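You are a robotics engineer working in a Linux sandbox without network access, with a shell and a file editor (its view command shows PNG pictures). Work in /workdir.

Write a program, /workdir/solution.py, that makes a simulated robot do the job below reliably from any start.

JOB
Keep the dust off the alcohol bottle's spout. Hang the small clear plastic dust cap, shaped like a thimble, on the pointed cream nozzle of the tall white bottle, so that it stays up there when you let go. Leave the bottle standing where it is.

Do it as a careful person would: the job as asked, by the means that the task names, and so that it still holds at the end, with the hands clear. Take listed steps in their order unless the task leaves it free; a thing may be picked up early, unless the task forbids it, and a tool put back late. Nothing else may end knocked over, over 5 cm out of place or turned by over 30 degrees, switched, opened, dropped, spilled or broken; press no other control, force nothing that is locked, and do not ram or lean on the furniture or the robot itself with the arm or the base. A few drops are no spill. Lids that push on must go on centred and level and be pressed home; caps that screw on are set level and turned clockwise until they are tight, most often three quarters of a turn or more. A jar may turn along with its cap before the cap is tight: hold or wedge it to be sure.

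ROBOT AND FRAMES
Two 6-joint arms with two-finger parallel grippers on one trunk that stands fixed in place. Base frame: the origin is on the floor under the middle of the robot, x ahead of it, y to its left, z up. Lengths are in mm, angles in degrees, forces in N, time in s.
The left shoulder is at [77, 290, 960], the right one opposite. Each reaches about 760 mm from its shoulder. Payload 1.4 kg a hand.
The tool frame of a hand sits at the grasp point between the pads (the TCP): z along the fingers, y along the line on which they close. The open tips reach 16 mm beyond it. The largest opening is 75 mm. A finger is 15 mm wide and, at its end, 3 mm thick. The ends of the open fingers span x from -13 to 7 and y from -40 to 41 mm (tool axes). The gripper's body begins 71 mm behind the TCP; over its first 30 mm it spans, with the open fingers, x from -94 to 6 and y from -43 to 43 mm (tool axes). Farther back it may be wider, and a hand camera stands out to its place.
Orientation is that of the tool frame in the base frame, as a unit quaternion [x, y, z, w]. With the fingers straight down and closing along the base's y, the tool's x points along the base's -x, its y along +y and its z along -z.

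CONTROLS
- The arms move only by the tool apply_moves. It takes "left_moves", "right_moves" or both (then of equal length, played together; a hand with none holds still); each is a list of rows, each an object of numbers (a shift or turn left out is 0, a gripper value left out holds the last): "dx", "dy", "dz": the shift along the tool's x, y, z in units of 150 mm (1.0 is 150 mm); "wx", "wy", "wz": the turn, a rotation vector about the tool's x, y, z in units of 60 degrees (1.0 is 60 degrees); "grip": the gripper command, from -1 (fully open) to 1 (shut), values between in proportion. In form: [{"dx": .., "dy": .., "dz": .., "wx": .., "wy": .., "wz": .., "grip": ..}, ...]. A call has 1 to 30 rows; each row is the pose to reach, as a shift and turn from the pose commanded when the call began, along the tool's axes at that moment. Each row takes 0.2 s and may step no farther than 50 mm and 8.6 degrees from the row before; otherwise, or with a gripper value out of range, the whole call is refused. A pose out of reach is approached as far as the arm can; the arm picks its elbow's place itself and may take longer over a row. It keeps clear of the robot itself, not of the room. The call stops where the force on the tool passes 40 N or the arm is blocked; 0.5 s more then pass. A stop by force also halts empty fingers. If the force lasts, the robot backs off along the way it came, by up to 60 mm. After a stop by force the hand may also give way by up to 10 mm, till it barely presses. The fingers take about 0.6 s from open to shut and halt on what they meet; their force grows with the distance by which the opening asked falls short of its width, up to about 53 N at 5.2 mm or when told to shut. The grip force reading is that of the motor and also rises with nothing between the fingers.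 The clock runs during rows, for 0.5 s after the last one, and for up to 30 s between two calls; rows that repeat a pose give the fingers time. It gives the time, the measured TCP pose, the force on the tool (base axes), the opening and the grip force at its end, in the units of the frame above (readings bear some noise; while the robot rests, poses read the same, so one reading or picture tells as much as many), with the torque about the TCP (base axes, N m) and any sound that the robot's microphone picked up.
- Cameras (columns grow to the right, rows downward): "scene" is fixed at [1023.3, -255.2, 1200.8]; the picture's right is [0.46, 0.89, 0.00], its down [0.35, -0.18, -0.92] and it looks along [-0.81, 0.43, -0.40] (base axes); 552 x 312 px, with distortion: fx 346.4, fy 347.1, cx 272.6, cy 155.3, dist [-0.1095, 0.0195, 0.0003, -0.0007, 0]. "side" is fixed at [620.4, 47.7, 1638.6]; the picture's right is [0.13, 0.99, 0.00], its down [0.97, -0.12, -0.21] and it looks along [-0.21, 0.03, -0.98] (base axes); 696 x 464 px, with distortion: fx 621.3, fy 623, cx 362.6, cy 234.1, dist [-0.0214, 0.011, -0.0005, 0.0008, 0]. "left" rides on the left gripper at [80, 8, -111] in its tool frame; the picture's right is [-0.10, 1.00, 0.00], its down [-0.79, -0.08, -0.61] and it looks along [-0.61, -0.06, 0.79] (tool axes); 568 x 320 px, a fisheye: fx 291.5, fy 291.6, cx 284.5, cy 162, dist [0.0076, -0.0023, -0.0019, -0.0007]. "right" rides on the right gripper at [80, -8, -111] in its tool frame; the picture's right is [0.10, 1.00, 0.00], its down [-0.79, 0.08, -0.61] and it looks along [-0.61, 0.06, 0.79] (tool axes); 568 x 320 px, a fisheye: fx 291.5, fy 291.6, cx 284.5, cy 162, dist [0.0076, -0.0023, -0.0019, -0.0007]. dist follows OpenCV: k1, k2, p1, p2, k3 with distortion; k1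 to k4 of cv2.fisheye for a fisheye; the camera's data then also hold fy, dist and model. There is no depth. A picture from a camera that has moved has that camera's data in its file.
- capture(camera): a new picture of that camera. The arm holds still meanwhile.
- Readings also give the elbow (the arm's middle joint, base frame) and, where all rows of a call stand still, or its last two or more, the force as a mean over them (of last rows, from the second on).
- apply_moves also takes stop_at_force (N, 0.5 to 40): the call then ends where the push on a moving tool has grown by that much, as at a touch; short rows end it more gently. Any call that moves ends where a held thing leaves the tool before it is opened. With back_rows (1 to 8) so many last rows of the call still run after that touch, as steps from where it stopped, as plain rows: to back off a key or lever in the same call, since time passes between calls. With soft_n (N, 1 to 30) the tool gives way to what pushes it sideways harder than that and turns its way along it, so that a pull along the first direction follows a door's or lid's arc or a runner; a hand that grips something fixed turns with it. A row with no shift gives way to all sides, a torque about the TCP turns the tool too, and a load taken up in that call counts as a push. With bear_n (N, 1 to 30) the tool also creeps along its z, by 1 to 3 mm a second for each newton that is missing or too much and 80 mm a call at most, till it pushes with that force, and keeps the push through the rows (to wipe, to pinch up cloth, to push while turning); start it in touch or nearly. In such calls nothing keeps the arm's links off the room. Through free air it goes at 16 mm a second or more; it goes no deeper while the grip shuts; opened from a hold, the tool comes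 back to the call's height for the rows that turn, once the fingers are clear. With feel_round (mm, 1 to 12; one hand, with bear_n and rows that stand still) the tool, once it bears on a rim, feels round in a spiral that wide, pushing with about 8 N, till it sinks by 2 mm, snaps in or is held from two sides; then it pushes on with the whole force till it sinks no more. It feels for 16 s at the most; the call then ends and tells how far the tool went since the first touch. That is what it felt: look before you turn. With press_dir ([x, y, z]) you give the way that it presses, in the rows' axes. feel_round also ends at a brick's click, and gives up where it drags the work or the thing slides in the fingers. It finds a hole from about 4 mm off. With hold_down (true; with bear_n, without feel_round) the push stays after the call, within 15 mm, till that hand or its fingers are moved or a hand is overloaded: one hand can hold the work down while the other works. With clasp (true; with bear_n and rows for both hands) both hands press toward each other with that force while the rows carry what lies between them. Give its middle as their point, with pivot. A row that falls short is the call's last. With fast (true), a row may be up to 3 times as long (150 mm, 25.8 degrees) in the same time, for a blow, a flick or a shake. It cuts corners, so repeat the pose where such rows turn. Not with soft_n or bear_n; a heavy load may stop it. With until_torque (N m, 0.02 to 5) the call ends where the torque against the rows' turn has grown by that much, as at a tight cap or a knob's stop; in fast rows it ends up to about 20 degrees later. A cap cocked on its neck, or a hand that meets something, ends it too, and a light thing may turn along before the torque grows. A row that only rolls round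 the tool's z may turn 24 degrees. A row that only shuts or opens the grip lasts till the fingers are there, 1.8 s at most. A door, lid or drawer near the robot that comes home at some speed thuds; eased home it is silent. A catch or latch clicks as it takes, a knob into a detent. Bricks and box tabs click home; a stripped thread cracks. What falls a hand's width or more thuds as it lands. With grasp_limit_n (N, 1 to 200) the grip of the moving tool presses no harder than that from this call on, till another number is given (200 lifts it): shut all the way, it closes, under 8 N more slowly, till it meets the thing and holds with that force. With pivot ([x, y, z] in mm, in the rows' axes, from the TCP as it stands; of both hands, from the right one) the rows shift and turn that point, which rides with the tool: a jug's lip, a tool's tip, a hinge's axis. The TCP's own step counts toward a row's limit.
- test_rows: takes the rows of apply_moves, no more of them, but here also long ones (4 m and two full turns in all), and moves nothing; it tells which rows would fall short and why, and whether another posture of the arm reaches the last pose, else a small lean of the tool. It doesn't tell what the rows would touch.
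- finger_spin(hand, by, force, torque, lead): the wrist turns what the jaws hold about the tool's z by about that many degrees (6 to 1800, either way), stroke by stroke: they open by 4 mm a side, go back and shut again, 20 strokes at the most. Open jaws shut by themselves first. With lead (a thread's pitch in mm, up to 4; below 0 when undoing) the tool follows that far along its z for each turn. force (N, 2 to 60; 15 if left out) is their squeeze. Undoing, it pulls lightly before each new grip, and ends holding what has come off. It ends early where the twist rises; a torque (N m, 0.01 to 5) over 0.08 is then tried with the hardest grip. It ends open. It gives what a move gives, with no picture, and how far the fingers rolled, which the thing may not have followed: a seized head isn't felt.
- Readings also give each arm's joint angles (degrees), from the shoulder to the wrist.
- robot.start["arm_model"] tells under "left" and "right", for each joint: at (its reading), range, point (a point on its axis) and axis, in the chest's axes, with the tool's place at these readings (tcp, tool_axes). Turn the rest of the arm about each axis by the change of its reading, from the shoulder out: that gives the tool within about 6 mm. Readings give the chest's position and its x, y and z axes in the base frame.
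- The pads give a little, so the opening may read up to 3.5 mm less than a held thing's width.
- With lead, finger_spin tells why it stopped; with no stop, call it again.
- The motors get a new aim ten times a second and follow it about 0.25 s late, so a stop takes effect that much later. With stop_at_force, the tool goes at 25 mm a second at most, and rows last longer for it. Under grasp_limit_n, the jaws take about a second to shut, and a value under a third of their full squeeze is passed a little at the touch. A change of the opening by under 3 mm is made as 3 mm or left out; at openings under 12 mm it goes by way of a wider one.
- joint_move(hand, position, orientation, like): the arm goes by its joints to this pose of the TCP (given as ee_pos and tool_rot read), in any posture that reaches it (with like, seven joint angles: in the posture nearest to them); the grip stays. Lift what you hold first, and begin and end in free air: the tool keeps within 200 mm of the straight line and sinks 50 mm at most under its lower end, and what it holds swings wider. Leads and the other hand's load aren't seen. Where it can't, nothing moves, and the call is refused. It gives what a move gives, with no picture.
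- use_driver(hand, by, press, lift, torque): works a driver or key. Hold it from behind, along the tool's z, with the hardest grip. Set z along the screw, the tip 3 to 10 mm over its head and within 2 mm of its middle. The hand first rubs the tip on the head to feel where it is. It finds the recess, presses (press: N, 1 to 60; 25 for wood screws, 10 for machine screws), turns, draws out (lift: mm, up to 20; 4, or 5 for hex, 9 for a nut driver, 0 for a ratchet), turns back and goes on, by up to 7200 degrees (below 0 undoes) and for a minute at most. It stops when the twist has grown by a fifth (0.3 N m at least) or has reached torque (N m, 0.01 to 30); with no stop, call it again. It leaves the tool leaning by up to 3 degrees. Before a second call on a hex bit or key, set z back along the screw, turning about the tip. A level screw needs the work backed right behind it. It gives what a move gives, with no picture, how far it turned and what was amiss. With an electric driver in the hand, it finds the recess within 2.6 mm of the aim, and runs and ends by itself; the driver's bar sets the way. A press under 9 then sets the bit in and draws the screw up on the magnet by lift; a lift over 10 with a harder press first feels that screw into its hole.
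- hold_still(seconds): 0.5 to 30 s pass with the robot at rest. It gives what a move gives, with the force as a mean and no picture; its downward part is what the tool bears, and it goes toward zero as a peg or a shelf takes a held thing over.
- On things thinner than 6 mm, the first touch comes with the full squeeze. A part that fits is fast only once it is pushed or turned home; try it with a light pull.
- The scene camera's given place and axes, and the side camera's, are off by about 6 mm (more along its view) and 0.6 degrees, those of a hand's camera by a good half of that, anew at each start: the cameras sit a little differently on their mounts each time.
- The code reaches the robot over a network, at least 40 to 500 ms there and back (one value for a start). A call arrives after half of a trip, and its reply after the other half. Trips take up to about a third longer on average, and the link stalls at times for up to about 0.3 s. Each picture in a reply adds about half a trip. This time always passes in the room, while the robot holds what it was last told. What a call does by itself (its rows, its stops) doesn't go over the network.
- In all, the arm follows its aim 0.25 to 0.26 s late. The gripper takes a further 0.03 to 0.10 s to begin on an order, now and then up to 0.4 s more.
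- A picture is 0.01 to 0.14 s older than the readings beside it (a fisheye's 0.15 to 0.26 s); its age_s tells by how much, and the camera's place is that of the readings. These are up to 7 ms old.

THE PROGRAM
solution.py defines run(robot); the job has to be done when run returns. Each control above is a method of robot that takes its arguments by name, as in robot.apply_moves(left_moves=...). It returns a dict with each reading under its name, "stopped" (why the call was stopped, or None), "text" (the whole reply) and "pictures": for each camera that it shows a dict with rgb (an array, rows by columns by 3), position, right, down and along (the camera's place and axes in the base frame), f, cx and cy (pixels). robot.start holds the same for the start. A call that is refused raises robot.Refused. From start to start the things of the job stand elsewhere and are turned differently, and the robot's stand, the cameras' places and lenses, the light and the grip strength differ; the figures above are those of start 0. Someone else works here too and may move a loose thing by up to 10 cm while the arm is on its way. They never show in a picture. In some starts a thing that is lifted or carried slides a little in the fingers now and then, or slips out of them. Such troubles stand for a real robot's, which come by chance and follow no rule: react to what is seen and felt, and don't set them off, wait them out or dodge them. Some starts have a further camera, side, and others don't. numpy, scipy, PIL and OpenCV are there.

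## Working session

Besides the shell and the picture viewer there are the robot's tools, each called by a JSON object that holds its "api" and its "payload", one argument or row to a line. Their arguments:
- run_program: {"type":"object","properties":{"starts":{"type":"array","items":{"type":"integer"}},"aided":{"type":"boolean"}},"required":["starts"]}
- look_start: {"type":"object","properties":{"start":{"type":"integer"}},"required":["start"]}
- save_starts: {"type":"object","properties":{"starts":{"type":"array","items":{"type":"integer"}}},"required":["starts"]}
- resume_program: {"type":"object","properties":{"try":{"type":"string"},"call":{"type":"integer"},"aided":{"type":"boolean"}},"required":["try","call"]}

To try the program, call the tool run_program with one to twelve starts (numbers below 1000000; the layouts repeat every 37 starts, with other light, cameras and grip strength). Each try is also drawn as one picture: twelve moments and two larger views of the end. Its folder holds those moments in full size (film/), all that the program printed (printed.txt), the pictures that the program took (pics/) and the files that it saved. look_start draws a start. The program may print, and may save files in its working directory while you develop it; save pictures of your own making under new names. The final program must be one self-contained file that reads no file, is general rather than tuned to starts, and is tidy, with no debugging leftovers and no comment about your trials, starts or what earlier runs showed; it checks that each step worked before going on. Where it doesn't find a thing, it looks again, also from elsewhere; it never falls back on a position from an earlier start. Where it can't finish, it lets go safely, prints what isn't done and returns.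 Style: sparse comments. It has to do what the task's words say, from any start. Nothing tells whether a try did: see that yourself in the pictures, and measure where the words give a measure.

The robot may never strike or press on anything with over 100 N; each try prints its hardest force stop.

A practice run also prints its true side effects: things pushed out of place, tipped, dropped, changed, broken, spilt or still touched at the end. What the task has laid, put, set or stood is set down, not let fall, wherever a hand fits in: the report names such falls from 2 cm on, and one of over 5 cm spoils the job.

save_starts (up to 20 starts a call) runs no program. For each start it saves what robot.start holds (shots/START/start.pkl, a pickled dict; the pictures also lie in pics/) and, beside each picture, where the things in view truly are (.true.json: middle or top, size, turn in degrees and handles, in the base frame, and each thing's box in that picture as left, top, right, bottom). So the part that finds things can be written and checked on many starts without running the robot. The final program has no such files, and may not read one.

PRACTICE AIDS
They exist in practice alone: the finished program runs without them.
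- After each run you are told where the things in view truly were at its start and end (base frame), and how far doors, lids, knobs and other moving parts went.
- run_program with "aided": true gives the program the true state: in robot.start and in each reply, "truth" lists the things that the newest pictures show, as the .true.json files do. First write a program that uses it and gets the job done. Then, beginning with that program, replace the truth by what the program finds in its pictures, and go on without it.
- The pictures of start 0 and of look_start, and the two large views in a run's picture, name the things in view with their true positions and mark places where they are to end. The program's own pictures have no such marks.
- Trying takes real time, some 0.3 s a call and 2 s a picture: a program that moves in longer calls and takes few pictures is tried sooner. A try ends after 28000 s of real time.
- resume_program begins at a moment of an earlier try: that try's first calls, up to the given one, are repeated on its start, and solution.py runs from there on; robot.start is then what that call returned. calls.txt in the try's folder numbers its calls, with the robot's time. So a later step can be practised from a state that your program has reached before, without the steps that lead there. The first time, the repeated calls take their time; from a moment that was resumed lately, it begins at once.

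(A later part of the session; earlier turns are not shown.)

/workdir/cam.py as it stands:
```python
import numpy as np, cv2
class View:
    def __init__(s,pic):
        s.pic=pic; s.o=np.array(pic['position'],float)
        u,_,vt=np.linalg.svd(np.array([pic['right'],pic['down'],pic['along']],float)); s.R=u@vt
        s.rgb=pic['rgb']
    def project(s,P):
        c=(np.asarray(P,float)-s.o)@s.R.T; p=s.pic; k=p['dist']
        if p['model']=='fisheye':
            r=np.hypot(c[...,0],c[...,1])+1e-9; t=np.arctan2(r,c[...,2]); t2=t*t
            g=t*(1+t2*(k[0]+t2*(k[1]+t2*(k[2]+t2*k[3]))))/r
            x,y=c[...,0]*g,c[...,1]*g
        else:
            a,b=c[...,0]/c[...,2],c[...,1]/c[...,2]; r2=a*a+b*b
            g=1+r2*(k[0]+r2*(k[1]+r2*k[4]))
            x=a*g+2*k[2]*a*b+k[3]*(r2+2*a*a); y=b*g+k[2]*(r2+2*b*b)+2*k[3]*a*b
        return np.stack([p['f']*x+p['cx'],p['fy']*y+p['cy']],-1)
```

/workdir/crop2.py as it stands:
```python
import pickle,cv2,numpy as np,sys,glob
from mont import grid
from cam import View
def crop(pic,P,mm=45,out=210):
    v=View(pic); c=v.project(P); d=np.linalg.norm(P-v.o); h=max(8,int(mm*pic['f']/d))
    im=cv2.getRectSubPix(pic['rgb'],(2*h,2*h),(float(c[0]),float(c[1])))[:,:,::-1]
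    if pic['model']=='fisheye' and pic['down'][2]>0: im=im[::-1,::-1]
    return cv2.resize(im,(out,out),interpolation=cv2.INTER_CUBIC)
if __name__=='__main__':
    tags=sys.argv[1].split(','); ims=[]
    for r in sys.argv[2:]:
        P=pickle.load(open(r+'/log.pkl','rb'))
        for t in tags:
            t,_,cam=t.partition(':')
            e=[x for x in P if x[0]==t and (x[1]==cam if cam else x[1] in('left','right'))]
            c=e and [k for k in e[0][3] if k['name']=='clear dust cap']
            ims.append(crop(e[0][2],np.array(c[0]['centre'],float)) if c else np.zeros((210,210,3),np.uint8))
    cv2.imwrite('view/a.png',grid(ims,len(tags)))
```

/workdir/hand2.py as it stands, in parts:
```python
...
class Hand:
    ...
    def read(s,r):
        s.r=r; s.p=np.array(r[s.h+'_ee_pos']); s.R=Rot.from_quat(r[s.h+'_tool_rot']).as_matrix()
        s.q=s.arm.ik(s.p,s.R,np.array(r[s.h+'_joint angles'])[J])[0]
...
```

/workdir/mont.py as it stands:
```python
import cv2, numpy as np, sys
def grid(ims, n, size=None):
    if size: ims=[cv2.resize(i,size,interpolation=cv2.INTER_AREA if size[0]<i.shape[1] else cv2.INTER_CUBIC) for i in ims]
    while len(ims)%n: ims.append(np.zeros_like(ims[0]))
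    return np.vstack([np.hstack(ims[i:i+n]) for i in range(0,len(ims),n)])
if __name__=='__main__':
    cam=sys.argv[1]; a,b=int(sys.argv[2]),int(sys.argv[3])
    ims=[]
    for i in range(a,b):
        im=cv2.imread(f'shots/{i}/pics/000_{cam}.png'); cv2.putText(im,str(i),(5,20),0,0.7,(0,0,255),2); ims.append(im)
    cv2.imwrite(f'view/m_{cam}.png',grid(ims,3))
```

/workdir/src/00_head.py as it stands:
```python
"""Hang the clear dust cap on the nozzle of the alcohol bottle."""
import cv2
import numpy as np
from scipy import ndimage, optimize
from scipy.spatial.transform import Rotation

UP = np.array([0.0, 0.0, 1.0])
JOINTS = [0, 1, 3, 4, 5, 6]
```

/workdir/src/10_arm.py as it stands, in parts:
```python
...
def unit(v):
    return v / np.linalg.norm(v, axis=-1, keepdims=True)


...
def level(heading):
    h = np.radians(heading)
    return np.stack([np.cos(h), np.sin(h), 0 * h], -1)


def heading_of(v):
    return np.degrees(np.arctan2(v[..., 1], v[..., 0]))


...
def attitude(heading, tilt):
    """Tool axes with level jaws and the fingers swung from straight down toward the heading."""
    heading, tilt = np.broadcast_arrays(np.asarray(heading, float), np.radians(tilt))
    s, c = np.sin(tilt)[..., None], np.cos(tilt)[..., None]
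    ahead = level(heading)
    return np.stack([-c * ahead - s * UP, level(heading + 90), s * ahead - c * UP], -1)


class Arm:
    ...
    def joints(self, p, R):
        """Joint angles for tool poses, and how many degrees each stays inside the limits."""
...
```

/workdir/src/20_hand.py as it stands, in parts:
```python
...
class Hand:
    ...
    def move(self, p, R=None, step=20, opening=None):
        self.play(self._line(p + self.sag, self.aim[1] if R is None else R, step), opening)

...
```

View /workdir/view/a.png

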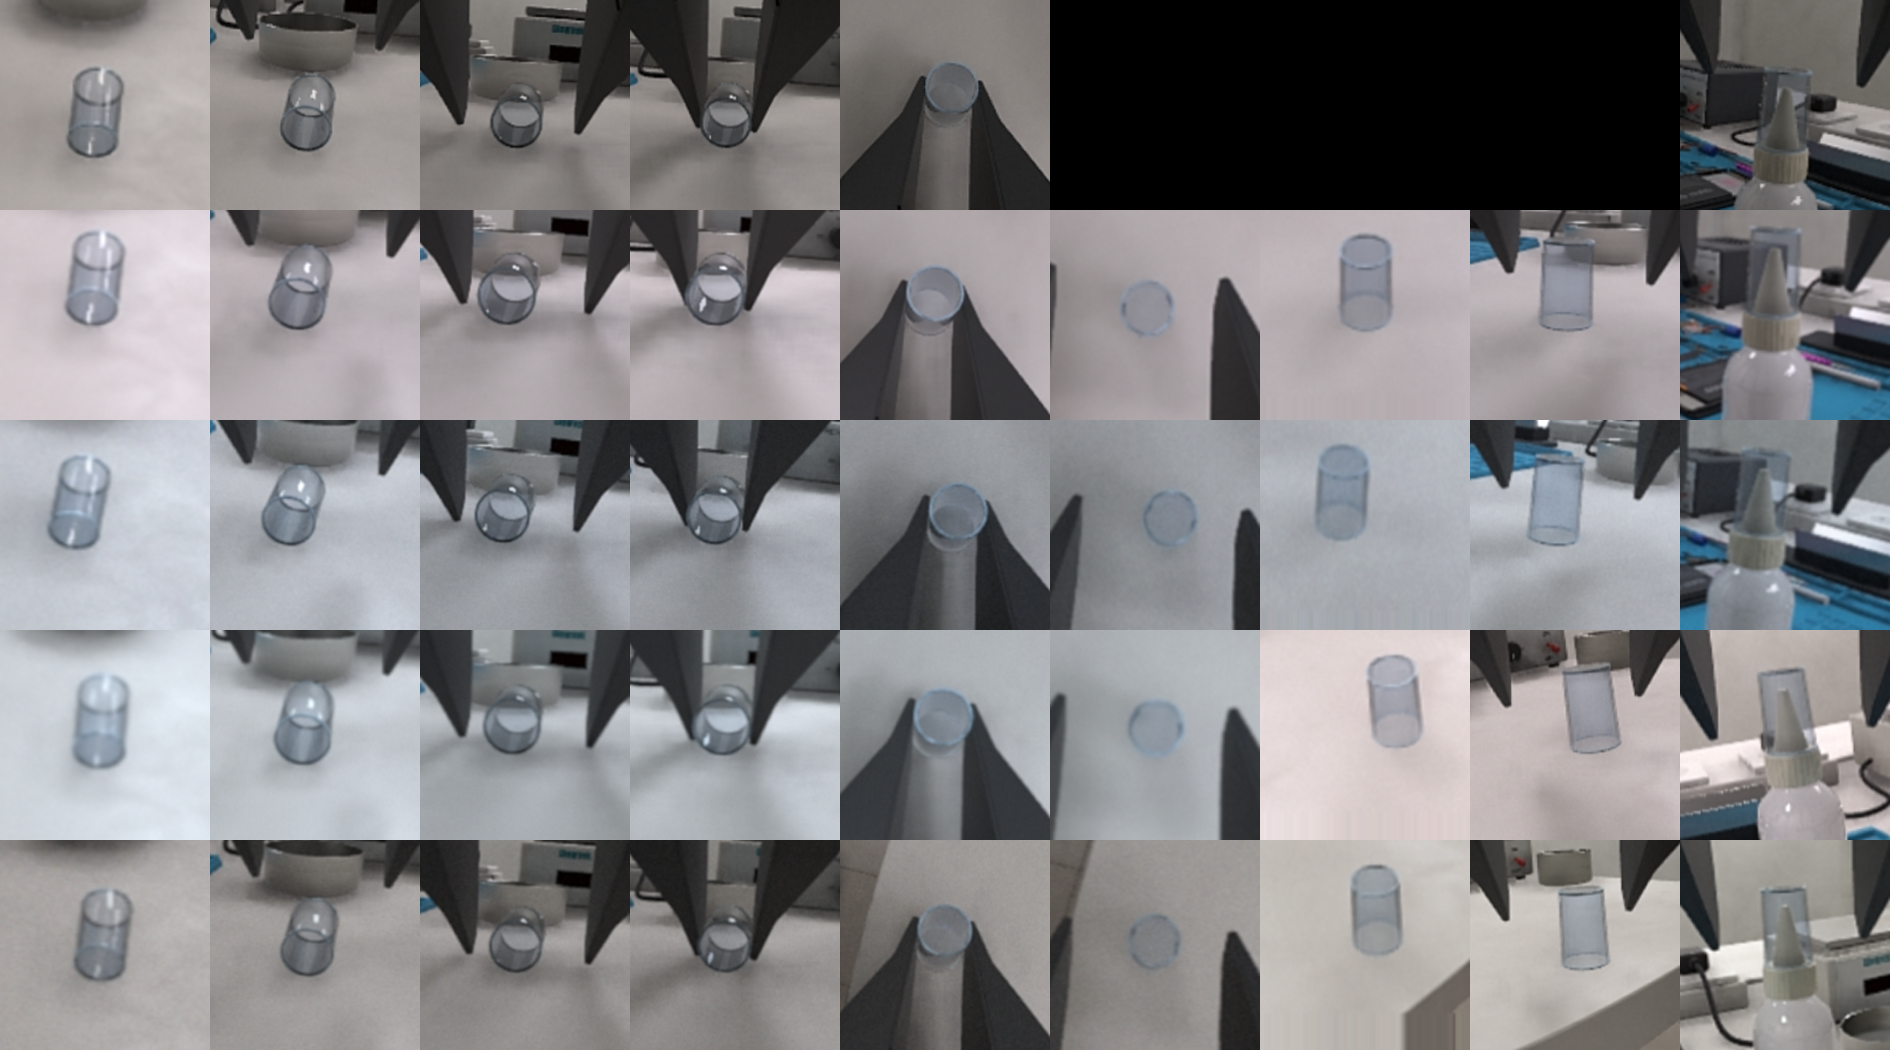

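```bash
cd /workdir && python - <<'E'
import pickle,json,cv2,numpy as np
from crop2 import crop
from mont import grid
ims=[]
def truth(s):
    T={}
    for c in ('scene','side','left','right'):
        for t in json.load(open(f'shots/{s}/pics/000_{c}.true.json'))['things']: T[t['name']]=t
    return T
for cam in ('scene','side','right','left'):
  for s in range(0,36,3):
    st=pickle.load(open(f'shots/{s}/start.pkl','rb')); T=truth(s)
    try: ims.append(crop(st['pictures'][cam],np.array(T['clear dust cap']['centre'],float),50,150))
    except Exception as e: ims.append(np.zeros((150,150,3),np.uint8))
for cam in ('scene','side','right'):
  for s in range(0,36,3):
    st=pickle.load(open(f'shots/{s}/start.pkl','rb')); T=truth(s)
    try: ims.append(crop(st['pictures'][cam],np.array(T['alcohol bottle']['centre'],float)+[0,0,15],90,150))
    except Exception as e: ims.append(np.zeros((150,150,3),np.uint8))
for r,P in (('16',[438,107,770]),('21',[697,201,764])):
    for x in pickle.load(open(f'runs/008_start{r}/log.pkl','rb'))[-3:]:
        try: ims.append(crop(x[2],np.array(P,float),50,150))
        except Exception: pass
cv2.imwrite('view/a.png',grid(ims,12))
E
```

```text
(no output)
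```

View /workdir/view/a.png

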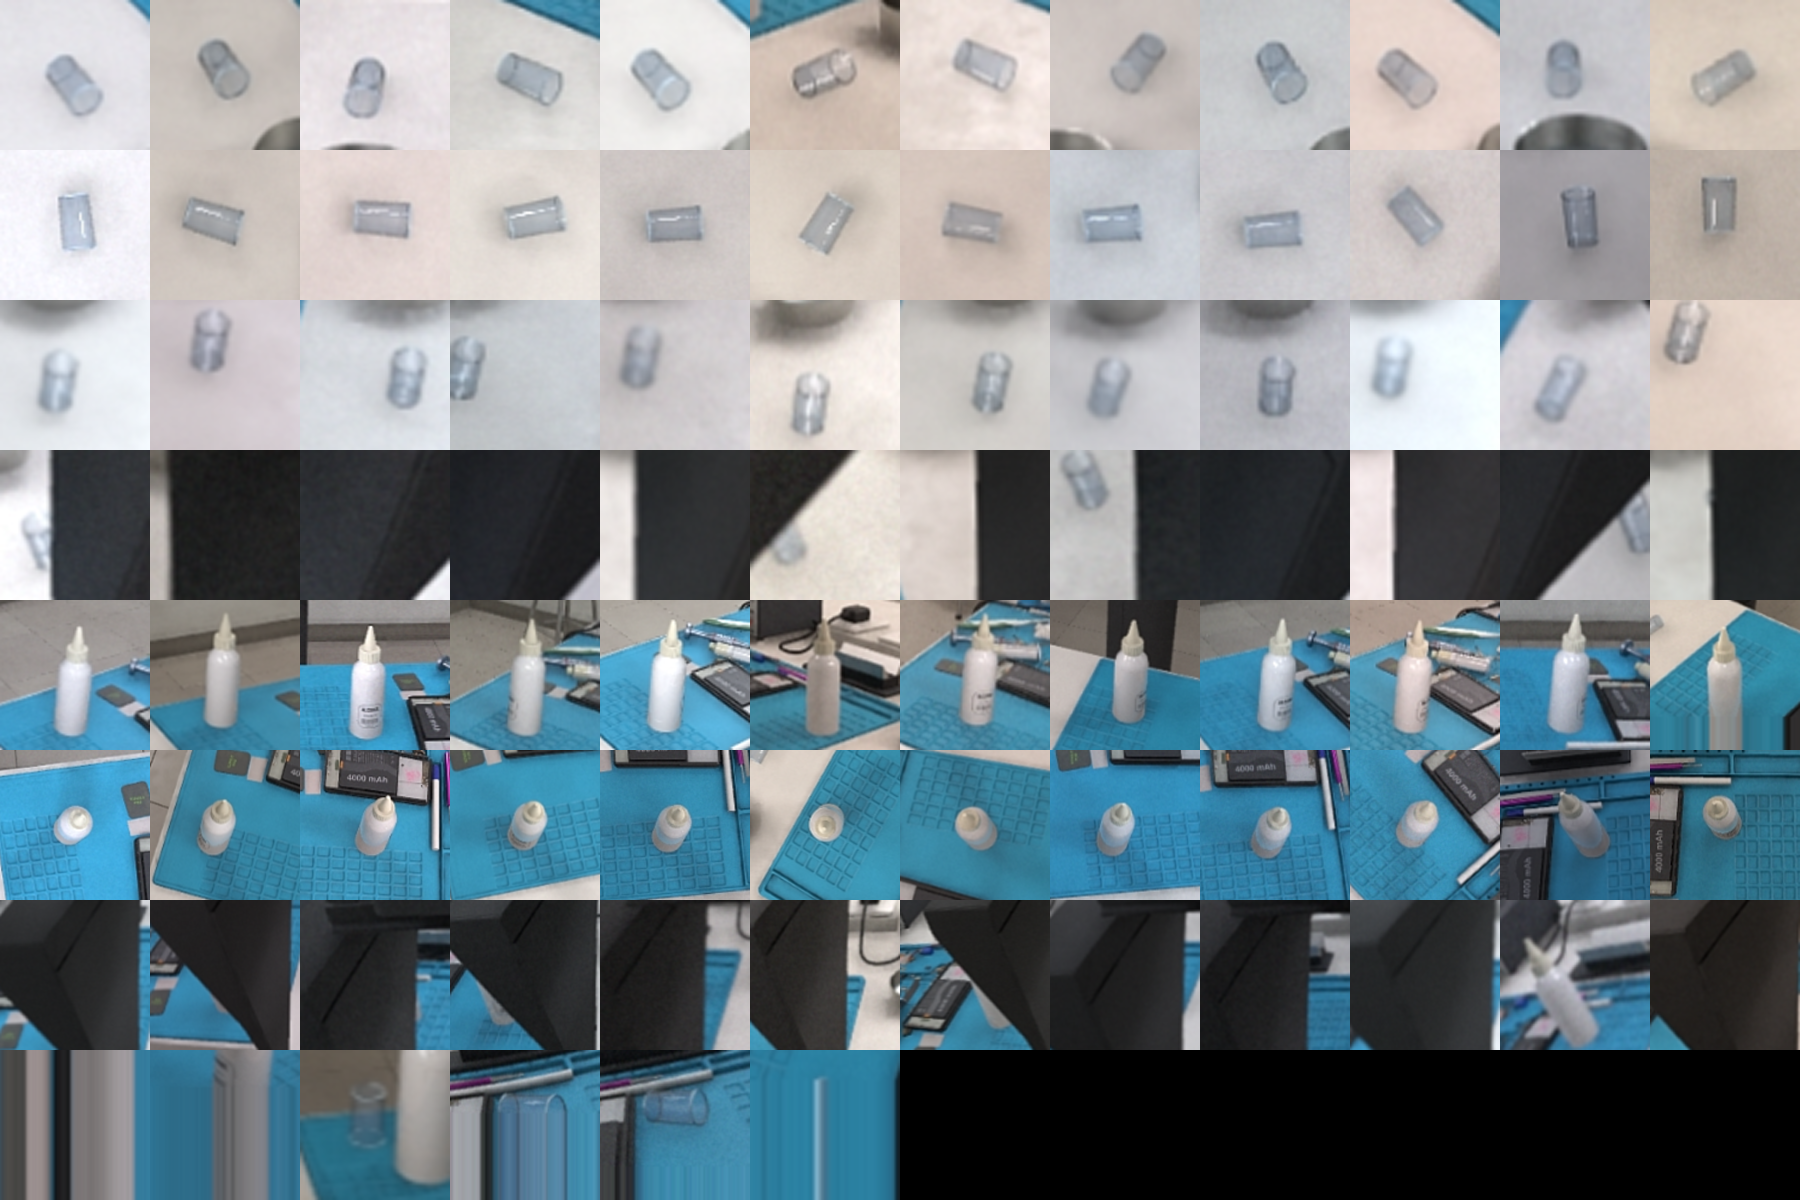

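```bash
cd /workdir && cat > exp7.py <<'E'

def run(robot):
    np.set_printoptions(precision=1,suppress=True,linewidth=200)
    import pickle
    st=pickle.load(open('/workdir/shots/10/start.pkl','rb'))
    r=robot.hold_still(seconds=0.5)
    robot.start=dict(st); robot.start.update({k:v for k,v in r.items() if k!='pictures'})
    H=Hand(robot,'left')
    print(H.p,H.q,heading_of(H.R[:,2]),np.degrees(np.arccos(-H.R[2,2])))
    hd=heading_of(np.array([486,-126,0])-H.arm.base); R=attitude(hd,50)
    p=np.array([481.7,-121.6,779.])
    for z in (10,5,0,-5,-10,-15):
        try: H.move(p+[0,0,z],R,step=4)
        except Trouble as e: print(e)
        r=robot.hold_still(seconds=0.5)
        print(z,H.p,H.q-H.arm.joints(*H.aim)[0],r['left_force'],r['left_torque'])
    robot.capture(camera='left'); robot.capture(camera='scene'); robot.capture(camera='right')
E
cat src/00_head.py src/10_arm.py src/20_hand.py exp7.py > solution.py
```

```text
(no output)
```

{"api": "resume_program", "payload": {
  "try": "008_start10",
  "call": 33,
  "aided": true
}}

```text
start 10: the program ran to its end; ended at 74 s after 16 calls; force stops 0; side effects: none; picture: runs/010_start10/film.png
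truly, at the start (base frame, mm): clear dust cap middle [537.0, -120.0, 761.0], turned -90.0 degrees; alcohol bottle cap middle [623.0, 30.0, 868.0], turned 174.0 degrees; stencil case middle [462.0, 150.0, 754.0], turned -90.0 degrees; grey screwdriver middle [479.0, 243.0, 761.0], turned 125.0 degrees; plastic pry pick middle [495.0, 150.0, 753.0], turned -90.0 degrees; flux syringe cap middle [479.0, 210.0, 762.0], turned 118.0 degrees; earpiece speaker middle [504.0, 198.0, 754.0], turned -89.0 degrees; flux syringe middle [512.0, 228.0, 762.0], turned 118.0 degrees; phone battery middle [567.0, 170.0, 760.0], turned -91.0 degrees; toothbrush middle [475.0, 317.0, 758.0], turned 129.0 degrees; opened phone middle [579.0, 168.0, 757.0], turned -91.0 degrees; alcohol bottle middle [623.0, 30.0, 806.0], turned 174.0 degrees; flex cable middle [583.0, 239.0, 755.0], turned -90.0 degrees; charging board middle [577.0, 264.0, 754.0], turned -90.0 degrees; steel spatula middle [558.0, 307.0, 755.0], turned 128.0 degrees; steel dipping dish middle [655.0, -110.0, 764.0], turned -90.0 degrees
truly, at the end (base frame, mm): clear dust cap middle [493.0, -127.0, 767.0], turned -161.0 degrees; alcohol bottle cap middle [623.0, 30.0, 868.0], turned 174.0 degrees; steel dipping dish middle [655.0, -110.0, 764.0], turned -90.0 degrees; alcohol bottle middle [623.0, 30.0, 806.0], turned 174.0 degrees; scrap shield middle [643.0, -303.0, 755.0], turned -120.0 degrees; scrap tin middle [655.0, -310.0, 768.0], turned -90.0 degrees; plate temperature dial middle [720.0, -234.0, 779.0], turned to 0.0 degrees (shut 0.0, open 270.0); scrap shield middle [667.0, -303.0, 755.0], turned 120.0 degrees; plastic pry pick middle [495.0, 150.0, 753.0], turned -90.0 degrees; stencil case middle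 [462.0, 150.0, 754.0], turned -90.0 degrees; scrap shield middle [655.0, -324.0, 755.0], turned 0.0 degrees; marker pen middle [653.0, 122.0, 757.0], turned -1.0 degrees; preheating plate switch middle [717.0, -290.0, 775.0], turned to -0.0 degrees (shut 0.0, open 44.0); opened phone middle [579.0, 168.0, 757.0], turned -91.0 degrees; phone battery middle [567.0, 170.0, 760.0], turned -91.0 degrees; preheating plate cord middle [781.0, -44.0, 766.0]
truly, parts that move: plate temperature dial turns from 0 (shut) to 270 (open) degrees: 0 at the start, 0 to 0 on the way, 0 at the end; preheating plate switch turns from 0 (shut) to 44 (open) degrees: -0 at the start, -0 to -0 on the way, -0 at the end
[ 471.  -110.8  798.5] [44.9 49.2 89.7 -8.6 89.8  0. ] -45.21365768019828 49.72386311113747
10 [ 482.7 -122.7  797.6] [ 0.  -1.   0.1  0.3 -0.2  0. ] [-4.5, 4.2, 1.0] [-0.03, -0.03, -0.02]
5 [ 482.  -122.7  792.2] [ 0.  -1.  -0.2  1.  -0.2  0. ] [-3.2, 3.9, 2.3] [0.03, 0.04, -0.06]
0 [ 481.4 -122.4  788.2] [ 0.  -1.1 -0.3  1.4 -0.1  0. ] [-3.7, 3.8, 2.3] [0.05, 0.06, -0.04]
-5 [ 485.3 -125.7  791.9] [ 0.  -1.8 -0.3  0.5 -0.1  0. ] [-2.0, 2.2, 3.2] [0.04, 0.01, -0.02]
-10 [ 485.5 -125.7  787.5] [ 0.  -1.9 -0.3  0.5 -0.1  0. ] [-3.5, 2.3, 6.0] [0.04, 0.16, -0.03]
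-15 [ 485.5 -125.5  787. ] [ 0.  -2.5 -0.1  1.1 -0.1  0. ] [-4.6, 3.9, 7.6] [0.12, 0.2, -0.09]
```

```bash
cd /workdir && ls runs/010_start10/pics; python - <<'E'
import cv2,glob
from mont import grid
f=sorted(glob.glob('runs/010_start10/pics/*.png'))[-3:]
ims=[cv2.imread(x) for x in f]; print(f)
ims=[i[::-1,::-1].copy() if 'left' in x else i for i,x in zip(ims,f)]
cv2.imwrite('view/a.png',grid(ims,2,(852,480)))
E
```

```text
042_left.json
042_left.png
059_left.json
059_left.png
060_scene.json
060_scene.png
061_right.json
061_right.png
['runs/010_start10/pics/059_left.png', 'runs/010_start10/pics/060_scene.png', 'runs/010_start10/pics/061_right.png']
```

View /workdir/view/a.png

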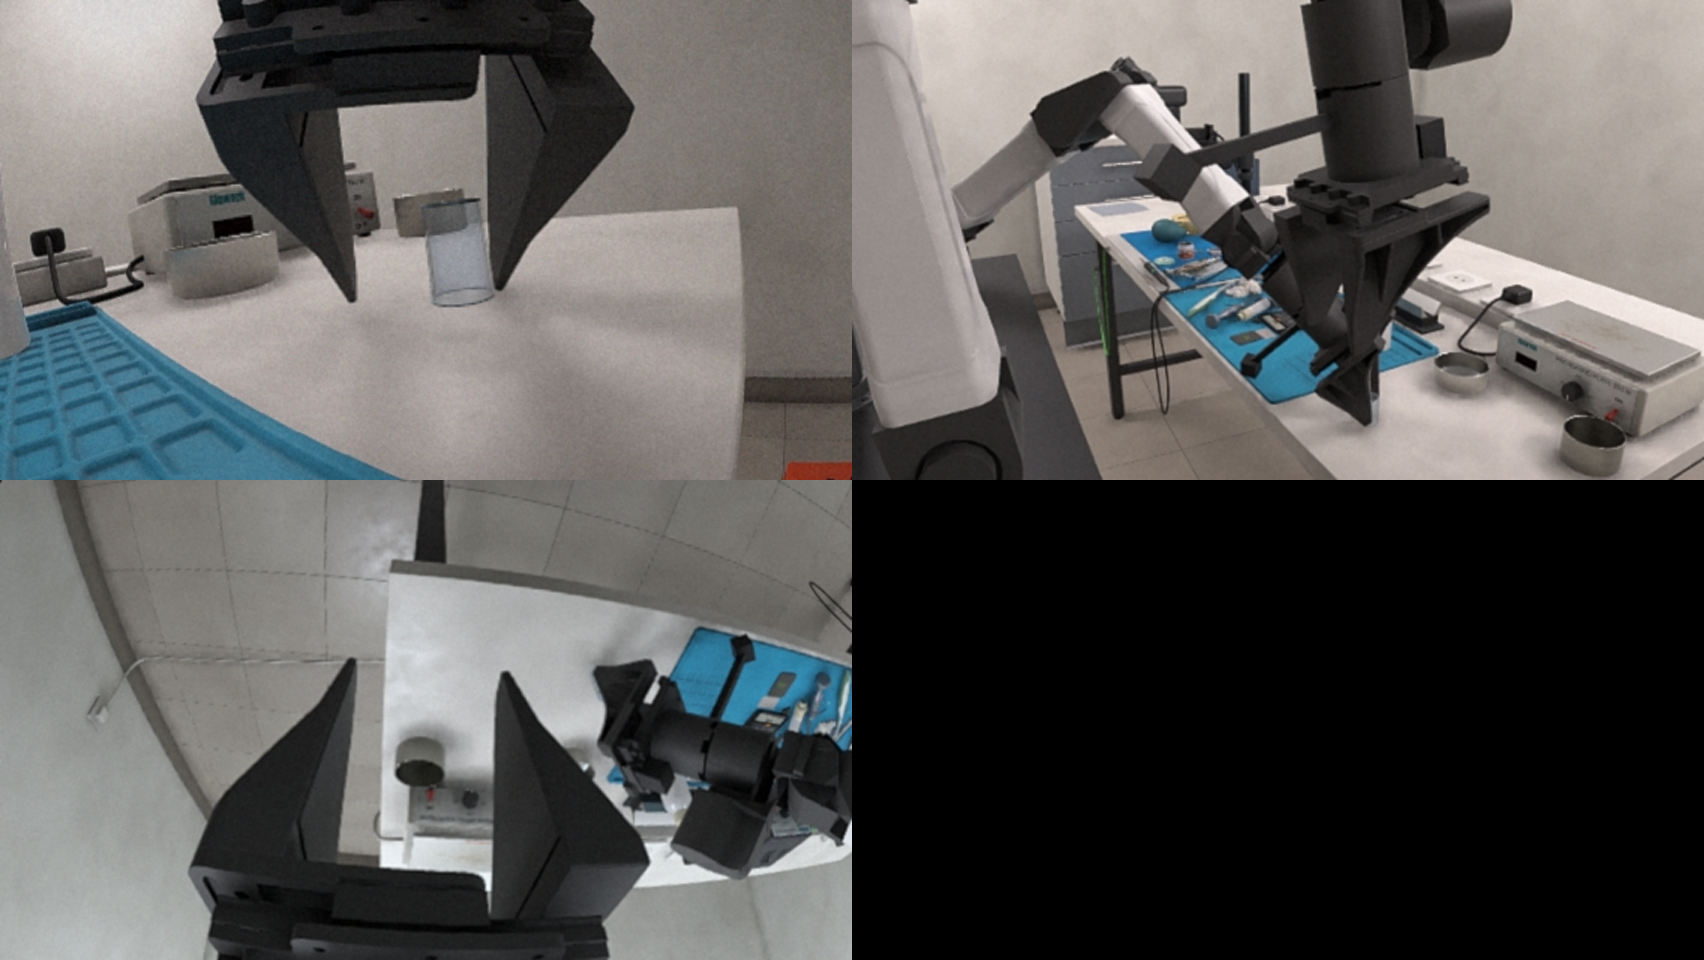

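```bash
cd /workdir && cat > src/30_view.py <<'E'


# ---------------------------------------------------------------- pictures

def blur(image, sigma):
    return cv2.GaussianBlur(image, (0, 0), sigma)


def sample(image, uv):
    flat = np.float32(uv).reshape(-1, uv.shape[-2], 2)
    return cv2.remap(image, flat, None, cv2.INTER_LINEAR).reshape(uv.shape[:-1] + image.shape[2:])


class View:
    """A picture with its camera, and a field that holds the direction and clarity of its edges."""

    def __init__(self, picture):
        self.origin = np.array(picture["position"], float)
        u, _, vt = np.linalg.svd(np.array([picture[k] for k in ("right", "down", "along")], float))
        self.axes = u @ vt
        self.focal = np.array([picture["f"], picture.get("fy", picture["f"])])
        self.centre = np.array([picture["cx"], picture["cy"]])
        self.lens = np.r_[picture.get("dist", []), np.zeros(5)]
        self.fisheye = picture.get("model") == "fisheye"
        self.colour = np.log(np.float32(picture["rgb"]) + 12)
        self.size = np.array(self.colour.shape[1::-1])
        smooth = blur(self.colour, 0.6)
        dx, dy = (cv2.Scharr(smooth, -1, i, 1 - i) / 32 for i in (1, 0))
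        self.energy = blur((dx * dx + dy * dy).sum(-1), 0.6)
        field = blur(np.dstack([(dx * dx - dy * dy).sum(-1), 2 * (dx * dy).sum(-1)]), 0.6)
        floor = NOISE * np.percentile(self.energy, 25) + 1e-5
        self.edges = field / (0.5 * self.energy + 0.5 * blur(self.energy, 2.0) + floor)[..., None]

    def _distort(self, a, b):
        k, r2 = self.lens, a * a + b * b
        if self.fisheye:
            r = np.sqrt(r2) + 1e-9
            t = np.arctan(r)
            t2 = t * t
            g = t * (1 + t2 * (k[0] + t2 * (k[1] + t2 * (k[2] + t2 * k[3])))) / r
            return np.stack([a * g, b * g], -1)
        r2 = np.minimum(r2, 2)
        g = 1 + r2 * (k[0] + r2 * (k[1] + r2 * k[4]))
        return np.stack([a * g + 2 * k[2] * a * b + k[3] * (r2 + 2 * a * a),
                         b * g + 2 * k[3] * a * b + k[2] * (r2 + 2 * b * b)], -1)

    def project(self, points):
        c = (points - self.origin) @ self.axes.T
        depth = np.maximum(c[..., 2], 1.0)
        return self._distort(c[..., 0] / depth, c[..., 1] / depth) * self.focal + self.centre

    def on_level(self, uv, height):
        """Where the rays through these pixels meet a level plane."""
        seen = (uv - self.centre) / self.focal
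        ab = seen
        for _ in range(25):
            ab = ab + seen - self._distort(ab[..., 0], ab[..., 1])
        rays = ab @ self.axes[:2] + self.axes[2]
        return self.origin + rays * ((height - self.origin[2]) / np.minimum(rays[..., 2:], -1e-3))

    def shows(self, points, margin=0):
        uv = self.project(points)
        return np.all((uv >= margin) & (uv <= self.size - 1 - margin), -1)


class Shape:
    """A body of revolution: walls (height and radius at both ends) and rings (height, radius, half arc)."""

    def __init__(self, walls, rings, spacing):
        rows = []
        for h0, r0, h1, r1 in walls:
            n = int(np.ceil((h1 - h0) / spacing))
            for k in (np.arange(n) + 0.5) / n:
                rows += [(h0 + k * (h1 - h0), r0 + k * (r1 - r0), (r1 - r0) / (h1 - h0), side, 0, (h1 - h0) / n)
                         for side in (-1, 1)]
        for h, r, arc in rings:
            length = 2 * np.radians(arc) * r
            n = int(np.ceil(length / spacing))
            rows += [(h, r, 0, 0, np.radians(arc) * (2 * k - 1), length / n) for k in (np.arange(n) + 0.5) / n]
        self.h, self.r, self.slope, self.side, self.angle, self.length = np.array(rows).T

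    def outline(self, view, origin, axis):
        """Pixels along the outline, and the piece of line that each stands for, as a complex number."""
        origin, axis = origin[..., None, :], axis[..., None, :]
        eye = view.origin - origin
        along = np.sum(eye * axis, -1)
        front = eye - along[..., None] * axis
        distance = np.linalg.norm(front, axis=-1) + 1e-6
        front = front / distance[..., None]
        across = np.cross(axis, front)
        graze = (self.r + self.slope * (along - self.h)) / distance
        angle = np.where(self.side, self.side * np.arccos(np.clip(graze, -1, 1)), self.angle)
        c, s = np.cos(angle)[..., None], np.sin(angle)[..., None]
        radial = c * front + s * across
        points = origin + self.h[:, None] * axis + self.r[:, None] * radial
        tangent = np.where(self.side[:, None], axis + self.slope[:, None] * radial, c * across - s * front)
        uv = view.project(points)
        piece = (view.project(points + 0.1 * tangent) - uv) @ [10, 10j]
        return uv, piece * self.length * ((self.side == 0) | (np.abs(graze) < 1))

    def pattern(self, view, origin, axis):
        """Pixels along the outline, and the weighted edge field that is expected there."""
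        uv, piece = self.outline(view, origin, axis)
        length = np.abs(piece) + 1e-9
        expected = -piece ** 2 / length / length.sum(-1, keepdims=True)
        return uv, np.stack([expected.real, expected.imag], -1)

    def match(self, view, origin, axis, edges=None):
        uv, expected = self.pattern(view, origin, axis)
        return np.sum(sample(view.edges if edges is None else edges, uv) * expected, (-1, -2))
E
cat > dev.py <<'E'
import pickle,json,glob,sys,time,os
def load_src(files):
    g={}
    exec(''.join(open('/workdir/src/'+f).read() for f in files),g); return g
def truth(s):
    T={}
    for c in ('scene','side','left','right'):
        for t in json.load(open(f'/workdir/shots/{s}/pics/000_{c}.true.json'))['things']: T[t['name']]=t
    return T
def start(s): return pickle.load(open(f'/workdir/shots/{s}/start.pkl','rb'))
def overlay(pic,uvs,out=240,pad=1.5,half=None):
    import cv2,numpy as np
    a=np.vstack(uvs); c=(a.min(0)+a.max(0))/2; h=half or max((a.max(0)-a.min(0)).max()/2*pad,12); k=out/(2*h)
    M=np.array([[k,0,out/2-k*c[0]],[0,k,out/2-k*c[1]]])
    im=cv2.warpAffine(np.ascontiguousarray(pic['rgb'][:,:,::-1]),M,(out,out),flags=cv2.INTER_CUBIC)
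    for uv,col in zip(uvs,[(0,0,255),(0,160,0),(255,0,0)]):
        for p in uv@M[:,:2].T+M[:,2]: cv2.circle(im,(int(p[0]*16),int(p[1]*16)),14,col,-1,cv2.LINE_AA,4)
    if pic['model']=='fisheye' and pic['down'][2]>0: im=im[::-1,::-1].copy()
    return im
E
python - <<'E'
import sys; sys.path.insert(0,'/workdir')
from dev import *
import numpy as np,cv2
from mont import grid
from crop2 import crop
ims=[]
for r,t,n,mm in (('008_start36','near2','clear dust cap',26),('008_start5','near2','clear dust cap',26),('008_start3','mid','clear dust cap',26),('008_start2','look','clear dust cap',26),('008_start36','mid3','alcohol bottle cap',40),('008_start5','mid3','alcohol bottle cap',40),('008_start3','down3','alcohol bottle cap',40),('008_start27','down3','alcohol bottle cap',40)):
    e=[x for x in pickle.load(open(f'runs/{r}/log.pkl','rb')) if x[0]==t][0]
    P=np.array([k for k in e[3] if k['name']==n][0]['centre'],float)
    ims.append(crop(e[2],P+[0,0,6*(mm>30)],mm*1.2,470))
cv2.imwrite('view/a.png',grid(ims,4))
E
```

```text
(no output)
```

View /workdir/view/a.png

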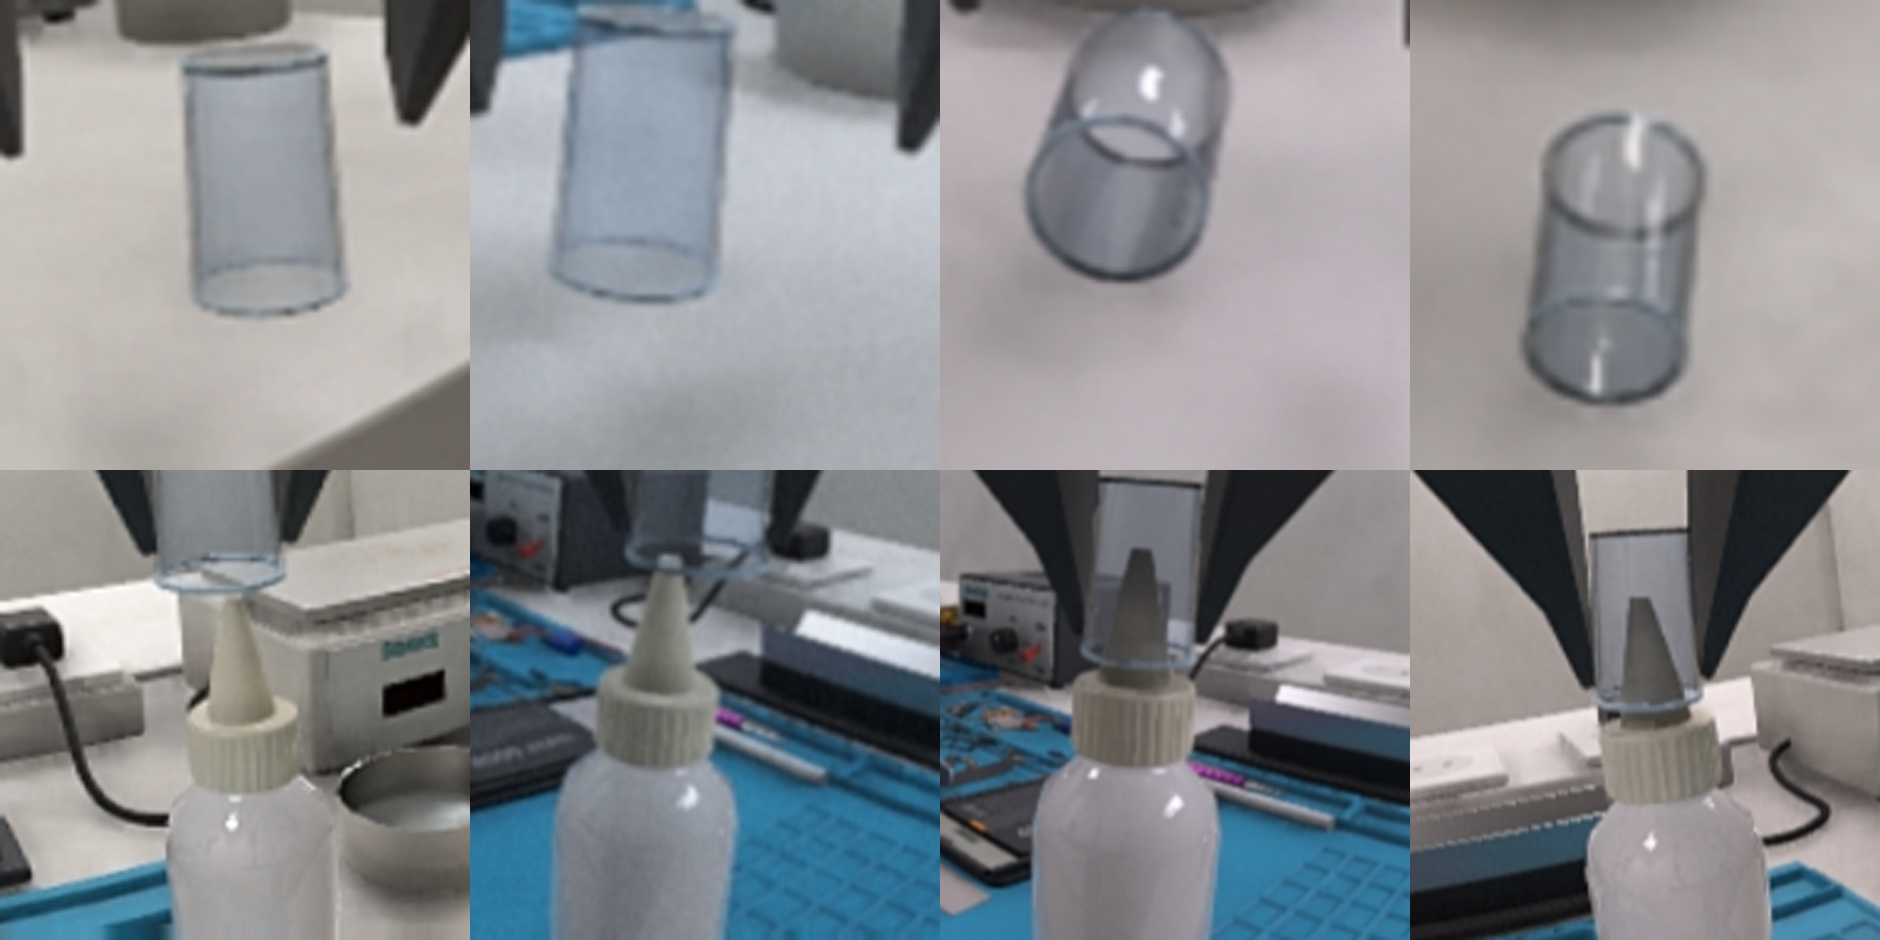

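```bash
cd /workdir && cat > src/35_fit.py <<'E'

    def fit(self, view, origin, axis, shift, lean):
        """The pose near a guess that suits the picture best; shift (mm) and lean (degrees) say how near."""
        ray = unit(origin - view.origin)
        right = unit(np.cross(view.axes[1], ray))
        moves = np.array([right, np.cross(ray, right), ray]) * np.broadcast_to(shift, 3)[:, None]
        leans = np.linalg.svd(axis[None])[2][1:] * np.radians(lean)
        pixels = np.linalg.norm(moves[0]) * view.focal[0] / np.linalg.norm(origin - view.origin)
        noise = np.random.default_rng(0)
        tries = noise.normal(size=(int(np.clip(25 * pixels ** 2, 400, 6000)), 5)) * [1, 1, 0.7, 0.6, 0.6]
        for softness in (2.0, 1.6, 1.2, 0.9, 0.7, 0.5, 0.3, 0.1, 0.1, 0.1):
            origins, axes = origin + tries[:, :3] @ moves, unit(axis + tries[:, 3:] @ leans)
            scores = self.match(view, origins, axes, view.softened(softness))
            order = np.argsort(0.004 * np.sum(tries ** 2, 1) - scores)[:24]
            best = tries[order]
            steps = best[noise.integers(24, size=(2, 300))]
            tries = np.vstack([best, best[noise.integers(12, size=300)] + 0.6 * (steps[0] - steps[1])
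                               + noise.normal(size=(300, 5)) * 0.03 * softness])
        return Pose(origins[order[0]], axes[order[0]], scores[order[0]])

    def search(self, view, placings, region, count):
        """The likeliest poses on the bench; placings lists the heights and axes to try."""
        found, edges = [], view.softened(1.0)
        heights, axes = np.array([p[0] for p in placings]), np.array([p[1] for p in placings])
        tile = np.mgrid[-12:12:1.5, -12:12:1.5].reshape(2, -1).T
        for pixel in np.mgrid[12:view.size[0]:24, 12:view.size[1]:24].reshape(2, -1).T:
            origins = view.on_level(np.tile(pixel, (len(axes), 1)), heights[:, None])
            if region(origins[0]):
                uv, expected = self.pattern(view, origins, axes)
                values = sample(edges, uv + tile[:, None, None])
                scores = np.einsum("tpnc,pnc->tp", values, expected)
                t, p = np.unravel_index(scores.argmax(), scores.shape)
                found.append(Pose(view.on_level(pixel + tile[t], heights[p]), axes[p], scores[t, p]))
        best = []
        for pose in sorted(found, key=lambda f: -f.score):
            if len(best) < count and all(np.linalg.norm(pose.origin - b.origin) > 15 for b in best):
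                best.append(pose)
        return best


CAP_LENGTH, CAP_RADIUS = 34.0, 10.6
CAP = Shape([(-17, 9.9, 17, 10.8)], [(-16.7, 9.8, 180), (16.8, 10.7, 180)], 2.5)
BOTTLE = Shape([(-107, 19.5, -26, 19.5), (-26, 19.5, -20, 18), (-20, 18, -15, 13), (-13, 12.2, -1, 12.2), (1, 7.1, 26, 2.2)],
               [(-109, 19, 80), (-13.7, 12.1, 70), (0, 7.3, 70), (26, 2.2, 60)], 2.5)
E
python - <<'E'
s=open('/workdir/src/30_view.py').read()
s=s.replace('''    def _distort(self''','''        self._softened = {}

    def softened(self, sigma):
        if sigma not in self._softened:
            self._softened[sigma] = blur(self.edges, sigma)
        return self._softened[sigma]

    def _distort(self''').replace('''[..., None]

        self._softened''','''[..., None]
        self._softened''').replace('NOISE *','4 *').replace('def blur(','Pose = namedtuple("Pose", "origin axis score")\n\n\ndef blur(')
open('/workdir/src/30_view.py','w').write(s)
s=open('/workdir/src/00_head.py').read()
s=s.replace('import cv2','from collections import namedtuple\n\nimport cv2')
open('/workdir/src/00_head.py','w').write(s)
E
cat > t_near.py <<'E'
from dev import *
globals().update(load_src(['00_head.py','10_arm.py','30_view.py','35_fit.py']))
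from mont import grid
np.set_printoptions(precision=1,suppress=True,linewidth=200)
ims=[]
runs=['007_start6']+['008_start%d'%i for i in (3,5,21,27,36)]
for r in runs:
    L=pickle.load(open(f'runs/{r}/log.pkl','rb'))
    for t in ('look','mid','near','look2','mid2','near2','mid3','back3'):
        e=[x for x in L if x[0]==t][0]; T={k['name']:k for k in e[3]}
        if 'clear dust cap' not in T: ims.append(np.zeros((240,240,3),np.uint8)); continue
        v=View(e[2]); c=np.array(T['clear dust cap']['centre'],float)
        ax=level(0.) if t in('look','mid','near') else -UP
        t0=time.time(); f=CAP.fit(v,c,ax,[10,10,10],6); dt=time.time()-t0
        g=CAP.fit(v,f.origin,-f.axis,[2,2,4],3)
        uv=[CAP.outline(v,f.origin,f.axis)[0]]
        s=f'{r} {t:6s} err {f.origin-c} ang {np.degrees(np.arccos(f.axis@ax)):.0f} score {f.score:.2f} flip {g.score:.2f} {dt:.2f}s'
        if t[-1]=='3':
            b=np.r_[T['alcohol bottle cap']['centre'][:2],862.]
            h=BOTTLE.fit(v,b+f.origin-c,UP,8,5); uv.append(BOTTLE.outline(v,h.origin,h.axis)[0][BOTTLE.h>-45])
            s+=f' bottle {h.score:.2f} rel {v.axes@((h.origin-f.origin)-(b-c))}'
        print(s); ims.append(overlay(e[2],uv,pad=1.25))
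cv2.imwrite('view/a.png',grid(ims,8))
E
python t_near.py
```

```text
007_start6 look   err [-6.  -1.3  4.7] ang 6 score 0.98 flip 0.86 0.16s
007_start6 mid    err [-3.3  4.1 -0.1] ang 5 score 0.98 flip 0.90 0.21s
007_start6 near   err [-2.9  3.3 -0.7] ang 6 score 0.99 flip 0.82 0.19s
007_start6 look2  err [-3.6 -2.5  9. ] ang 1 score 1.09 flip 0.95 0.10s
007_start6 mid2   err [-1.3 -0.   6.5] ang 1 score 1.10 flip 1.00 0.15s
007_start6 near2  err [ 1.  -1.7  4.5] ang 0 score 0.88 flip 0.77 0.15s
007_start6 mid3   err [3.9 0.2 1.6] ang 1 score 0.85 flip 0.82 0.16s bottle 0.46 rel [-0.5 -2.   7.2]
007_start6 back3  err [ 0.6 -0.3  2.2] ang 9 score 0.69 flip 0.65 0.15s bottle 0.55 rel [-0.2  0.5  4.9]
008_start3 look   err [-3.6  4.6 22.7] ang 7 score 1.03 flip 0.92 0.10s
008_start3 mid    err [-10.2   5.2  16.3] ang 6 score 0.99 flip 0.92 0.15s
008_start3 near   err [-10.2   6.2  15. ] ang 6 score 1.00 flip 0.82 0.15s
008_start3 look2  err [-3.3 -0.7 20.1] ang 4 score 1.09 flip 0.92 0.10s
008_start3 mid2   err [-6.5 -0.1 15.8] ang 6 score 1.05 flip 0.91 0.18s
008_start3 near2  err [-8.6  1.1 14.9] ang 3 score 0.91 flip 0.80 0.15s
008_start3 mid3   err [-5.5  4.5 16. ] ang 1 score 0.96 flip 0.95 0.15s bottle 0.60 rel [-1.5  0.1  5.5]
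008_start3 back3  err [-35.2   5.   14.8] ang 3 score 0.65 flip 0.61 0.15s bottle 0.71 rel [-21.    3.6  20. ]
008_start5 look   err [-3.5 10.5 14.3] ang 6 score 0.99 flip 0.88 0.10s
008_start5 mid    err [-6.2  8.2 11.3] ang 4 score 1.01 flip 0.93 0.16s
008_start5 near   err [-5.8  7.1  9.8] ang 6 score 1.00 flip 0.83 0.16s
008_start5 look2  err [-2.9  9.6 15.3] ang 3 score 1.03 flip 0.87 0.10s
008_start5 mid2   err [-7.1  5.9 13.6] ang 4 score 1.03 flip 0.92 0.18s
008_start5 near2  err [-8.2  5.2 11.8] ang 4 score 0.96 flip 0.85 0.16s
008_start5 mid3   err [-3.1  8.5 10.9] ang 4 score 0.85 flip 0.83 0.15s bottle 0.57 rel [1.2 1.  6.1]
008_start5 back3  err [-12.8  28.1   7.4] ang 6 score 0.64 flip 0.66 0.15s bottle 0.71 rel [-18.8   5.1  -8.3]
008_start21 look   err [-6.9  3.8  8. ] ang 3 score 1.03 flip 0.92 0.10s
008_start21 mid    err [-5.4  1.2  2.1] ang 2 score 0.99 flip 0.98 0.15s
008_start21 near   err [-4.2  0.3  1.2] ang 4 score 0.99 flip 0.87 0.15s
008_start21 look2  err [-2.1 -8.6 21.7] ang 3 score 1.03 flip 0.86 0.10s
008_start21 mid2   err [-5.6 -5.6 18.9] ang 6 score 1.08 flip 0.98 0.16s
008_start21 near2  err [-3.4 -8.4 16.3] ang 5 score 1.00 flip 0.90 0.16s
008_start21 mid3   err [-3.6 -2.9 15.5] ang 2 score 0.92 flip 0.92 0.17s bottle 0.48 rel [-0.8  0.4  6.1]
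008_start21 back3  err [16.  -2.9  3.1] ang 6 score 0.38 flip 0.39 0.09s bottle 0.64 rel [-5.1 10.8 -6.6]
008_start27 look   err [-8.9  1.4 15.7] ang 5 score 0.97 flip 0.89 0.11s
008_start27 mid    err [-11.4   3.4  10.6] ang 3 score 1.00 flip 0.95 0.17s
008_start27 near   err [-9.3  4.   8.6] ang 4 score 0.94 flip 0.84 0.17s
008_start27 look2  err [ -5.6 -11.8  14.8] ang 4 score 1.07 flip 0.94 0.11s
008_start27 mid2   err [-6.1 -6.8 13.4] ang 5 score 1.12 flip 1.01 0.19s
008_start27 near2  err [-5.2 -5.3 11.7] ang 5 score 1.04 flip 0.93 0.15s
008_start27 mid3   err [ 1.2 -1.3  8.7] ang 5 score 0.98 flip 0.96 0.16s bottle 0.52 rel [-3.2  1.   4.8]
008_start27 back3  err [-5.   0.2 10.2] ang 9 score 0.87 flip 0.81 0.15s bottle 0.68 rel [-0.9 -1.  11. ]
008_start36 look   err [-3.6  0.8  8.9] ang 4 score 0.97 flip 0.86 0.10s
008_start36 mid    err [-3.6  1.6  5.9] ang 2 score 0.99 flip 0.92 0.16s
008_start36 near   err [-1.3  1.8  4.1] ang 4 score 0.96 flip 0.85 0.16s
008_start36 look2  err [  4.9 -11.8   9. ] ang 2 score 1.08 flip 0.92 0.11s
008_start36 mid2   err [ 3.6 -7.8  7.4] ang 2 score 1.10 flip 0.99 0.16s
008_start36 near2  err [ 2.3 -7.7  6.4] ang 3 score 1.07 flip 0.96 0.16s
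008_start36 mid3   err [12.2 -6.7  2.9] ang 2 score 0.94 flip 0.92 0.16s bottle 0.45 rel [-0.1  2.2 -0.5]
008_start36 back3  err [ 5.  -3.5  6. ] ang 10 score 0.83 flip 0.77 0.15s bottle 0.64 rel [ 0.5 -2.3 16.3]
```

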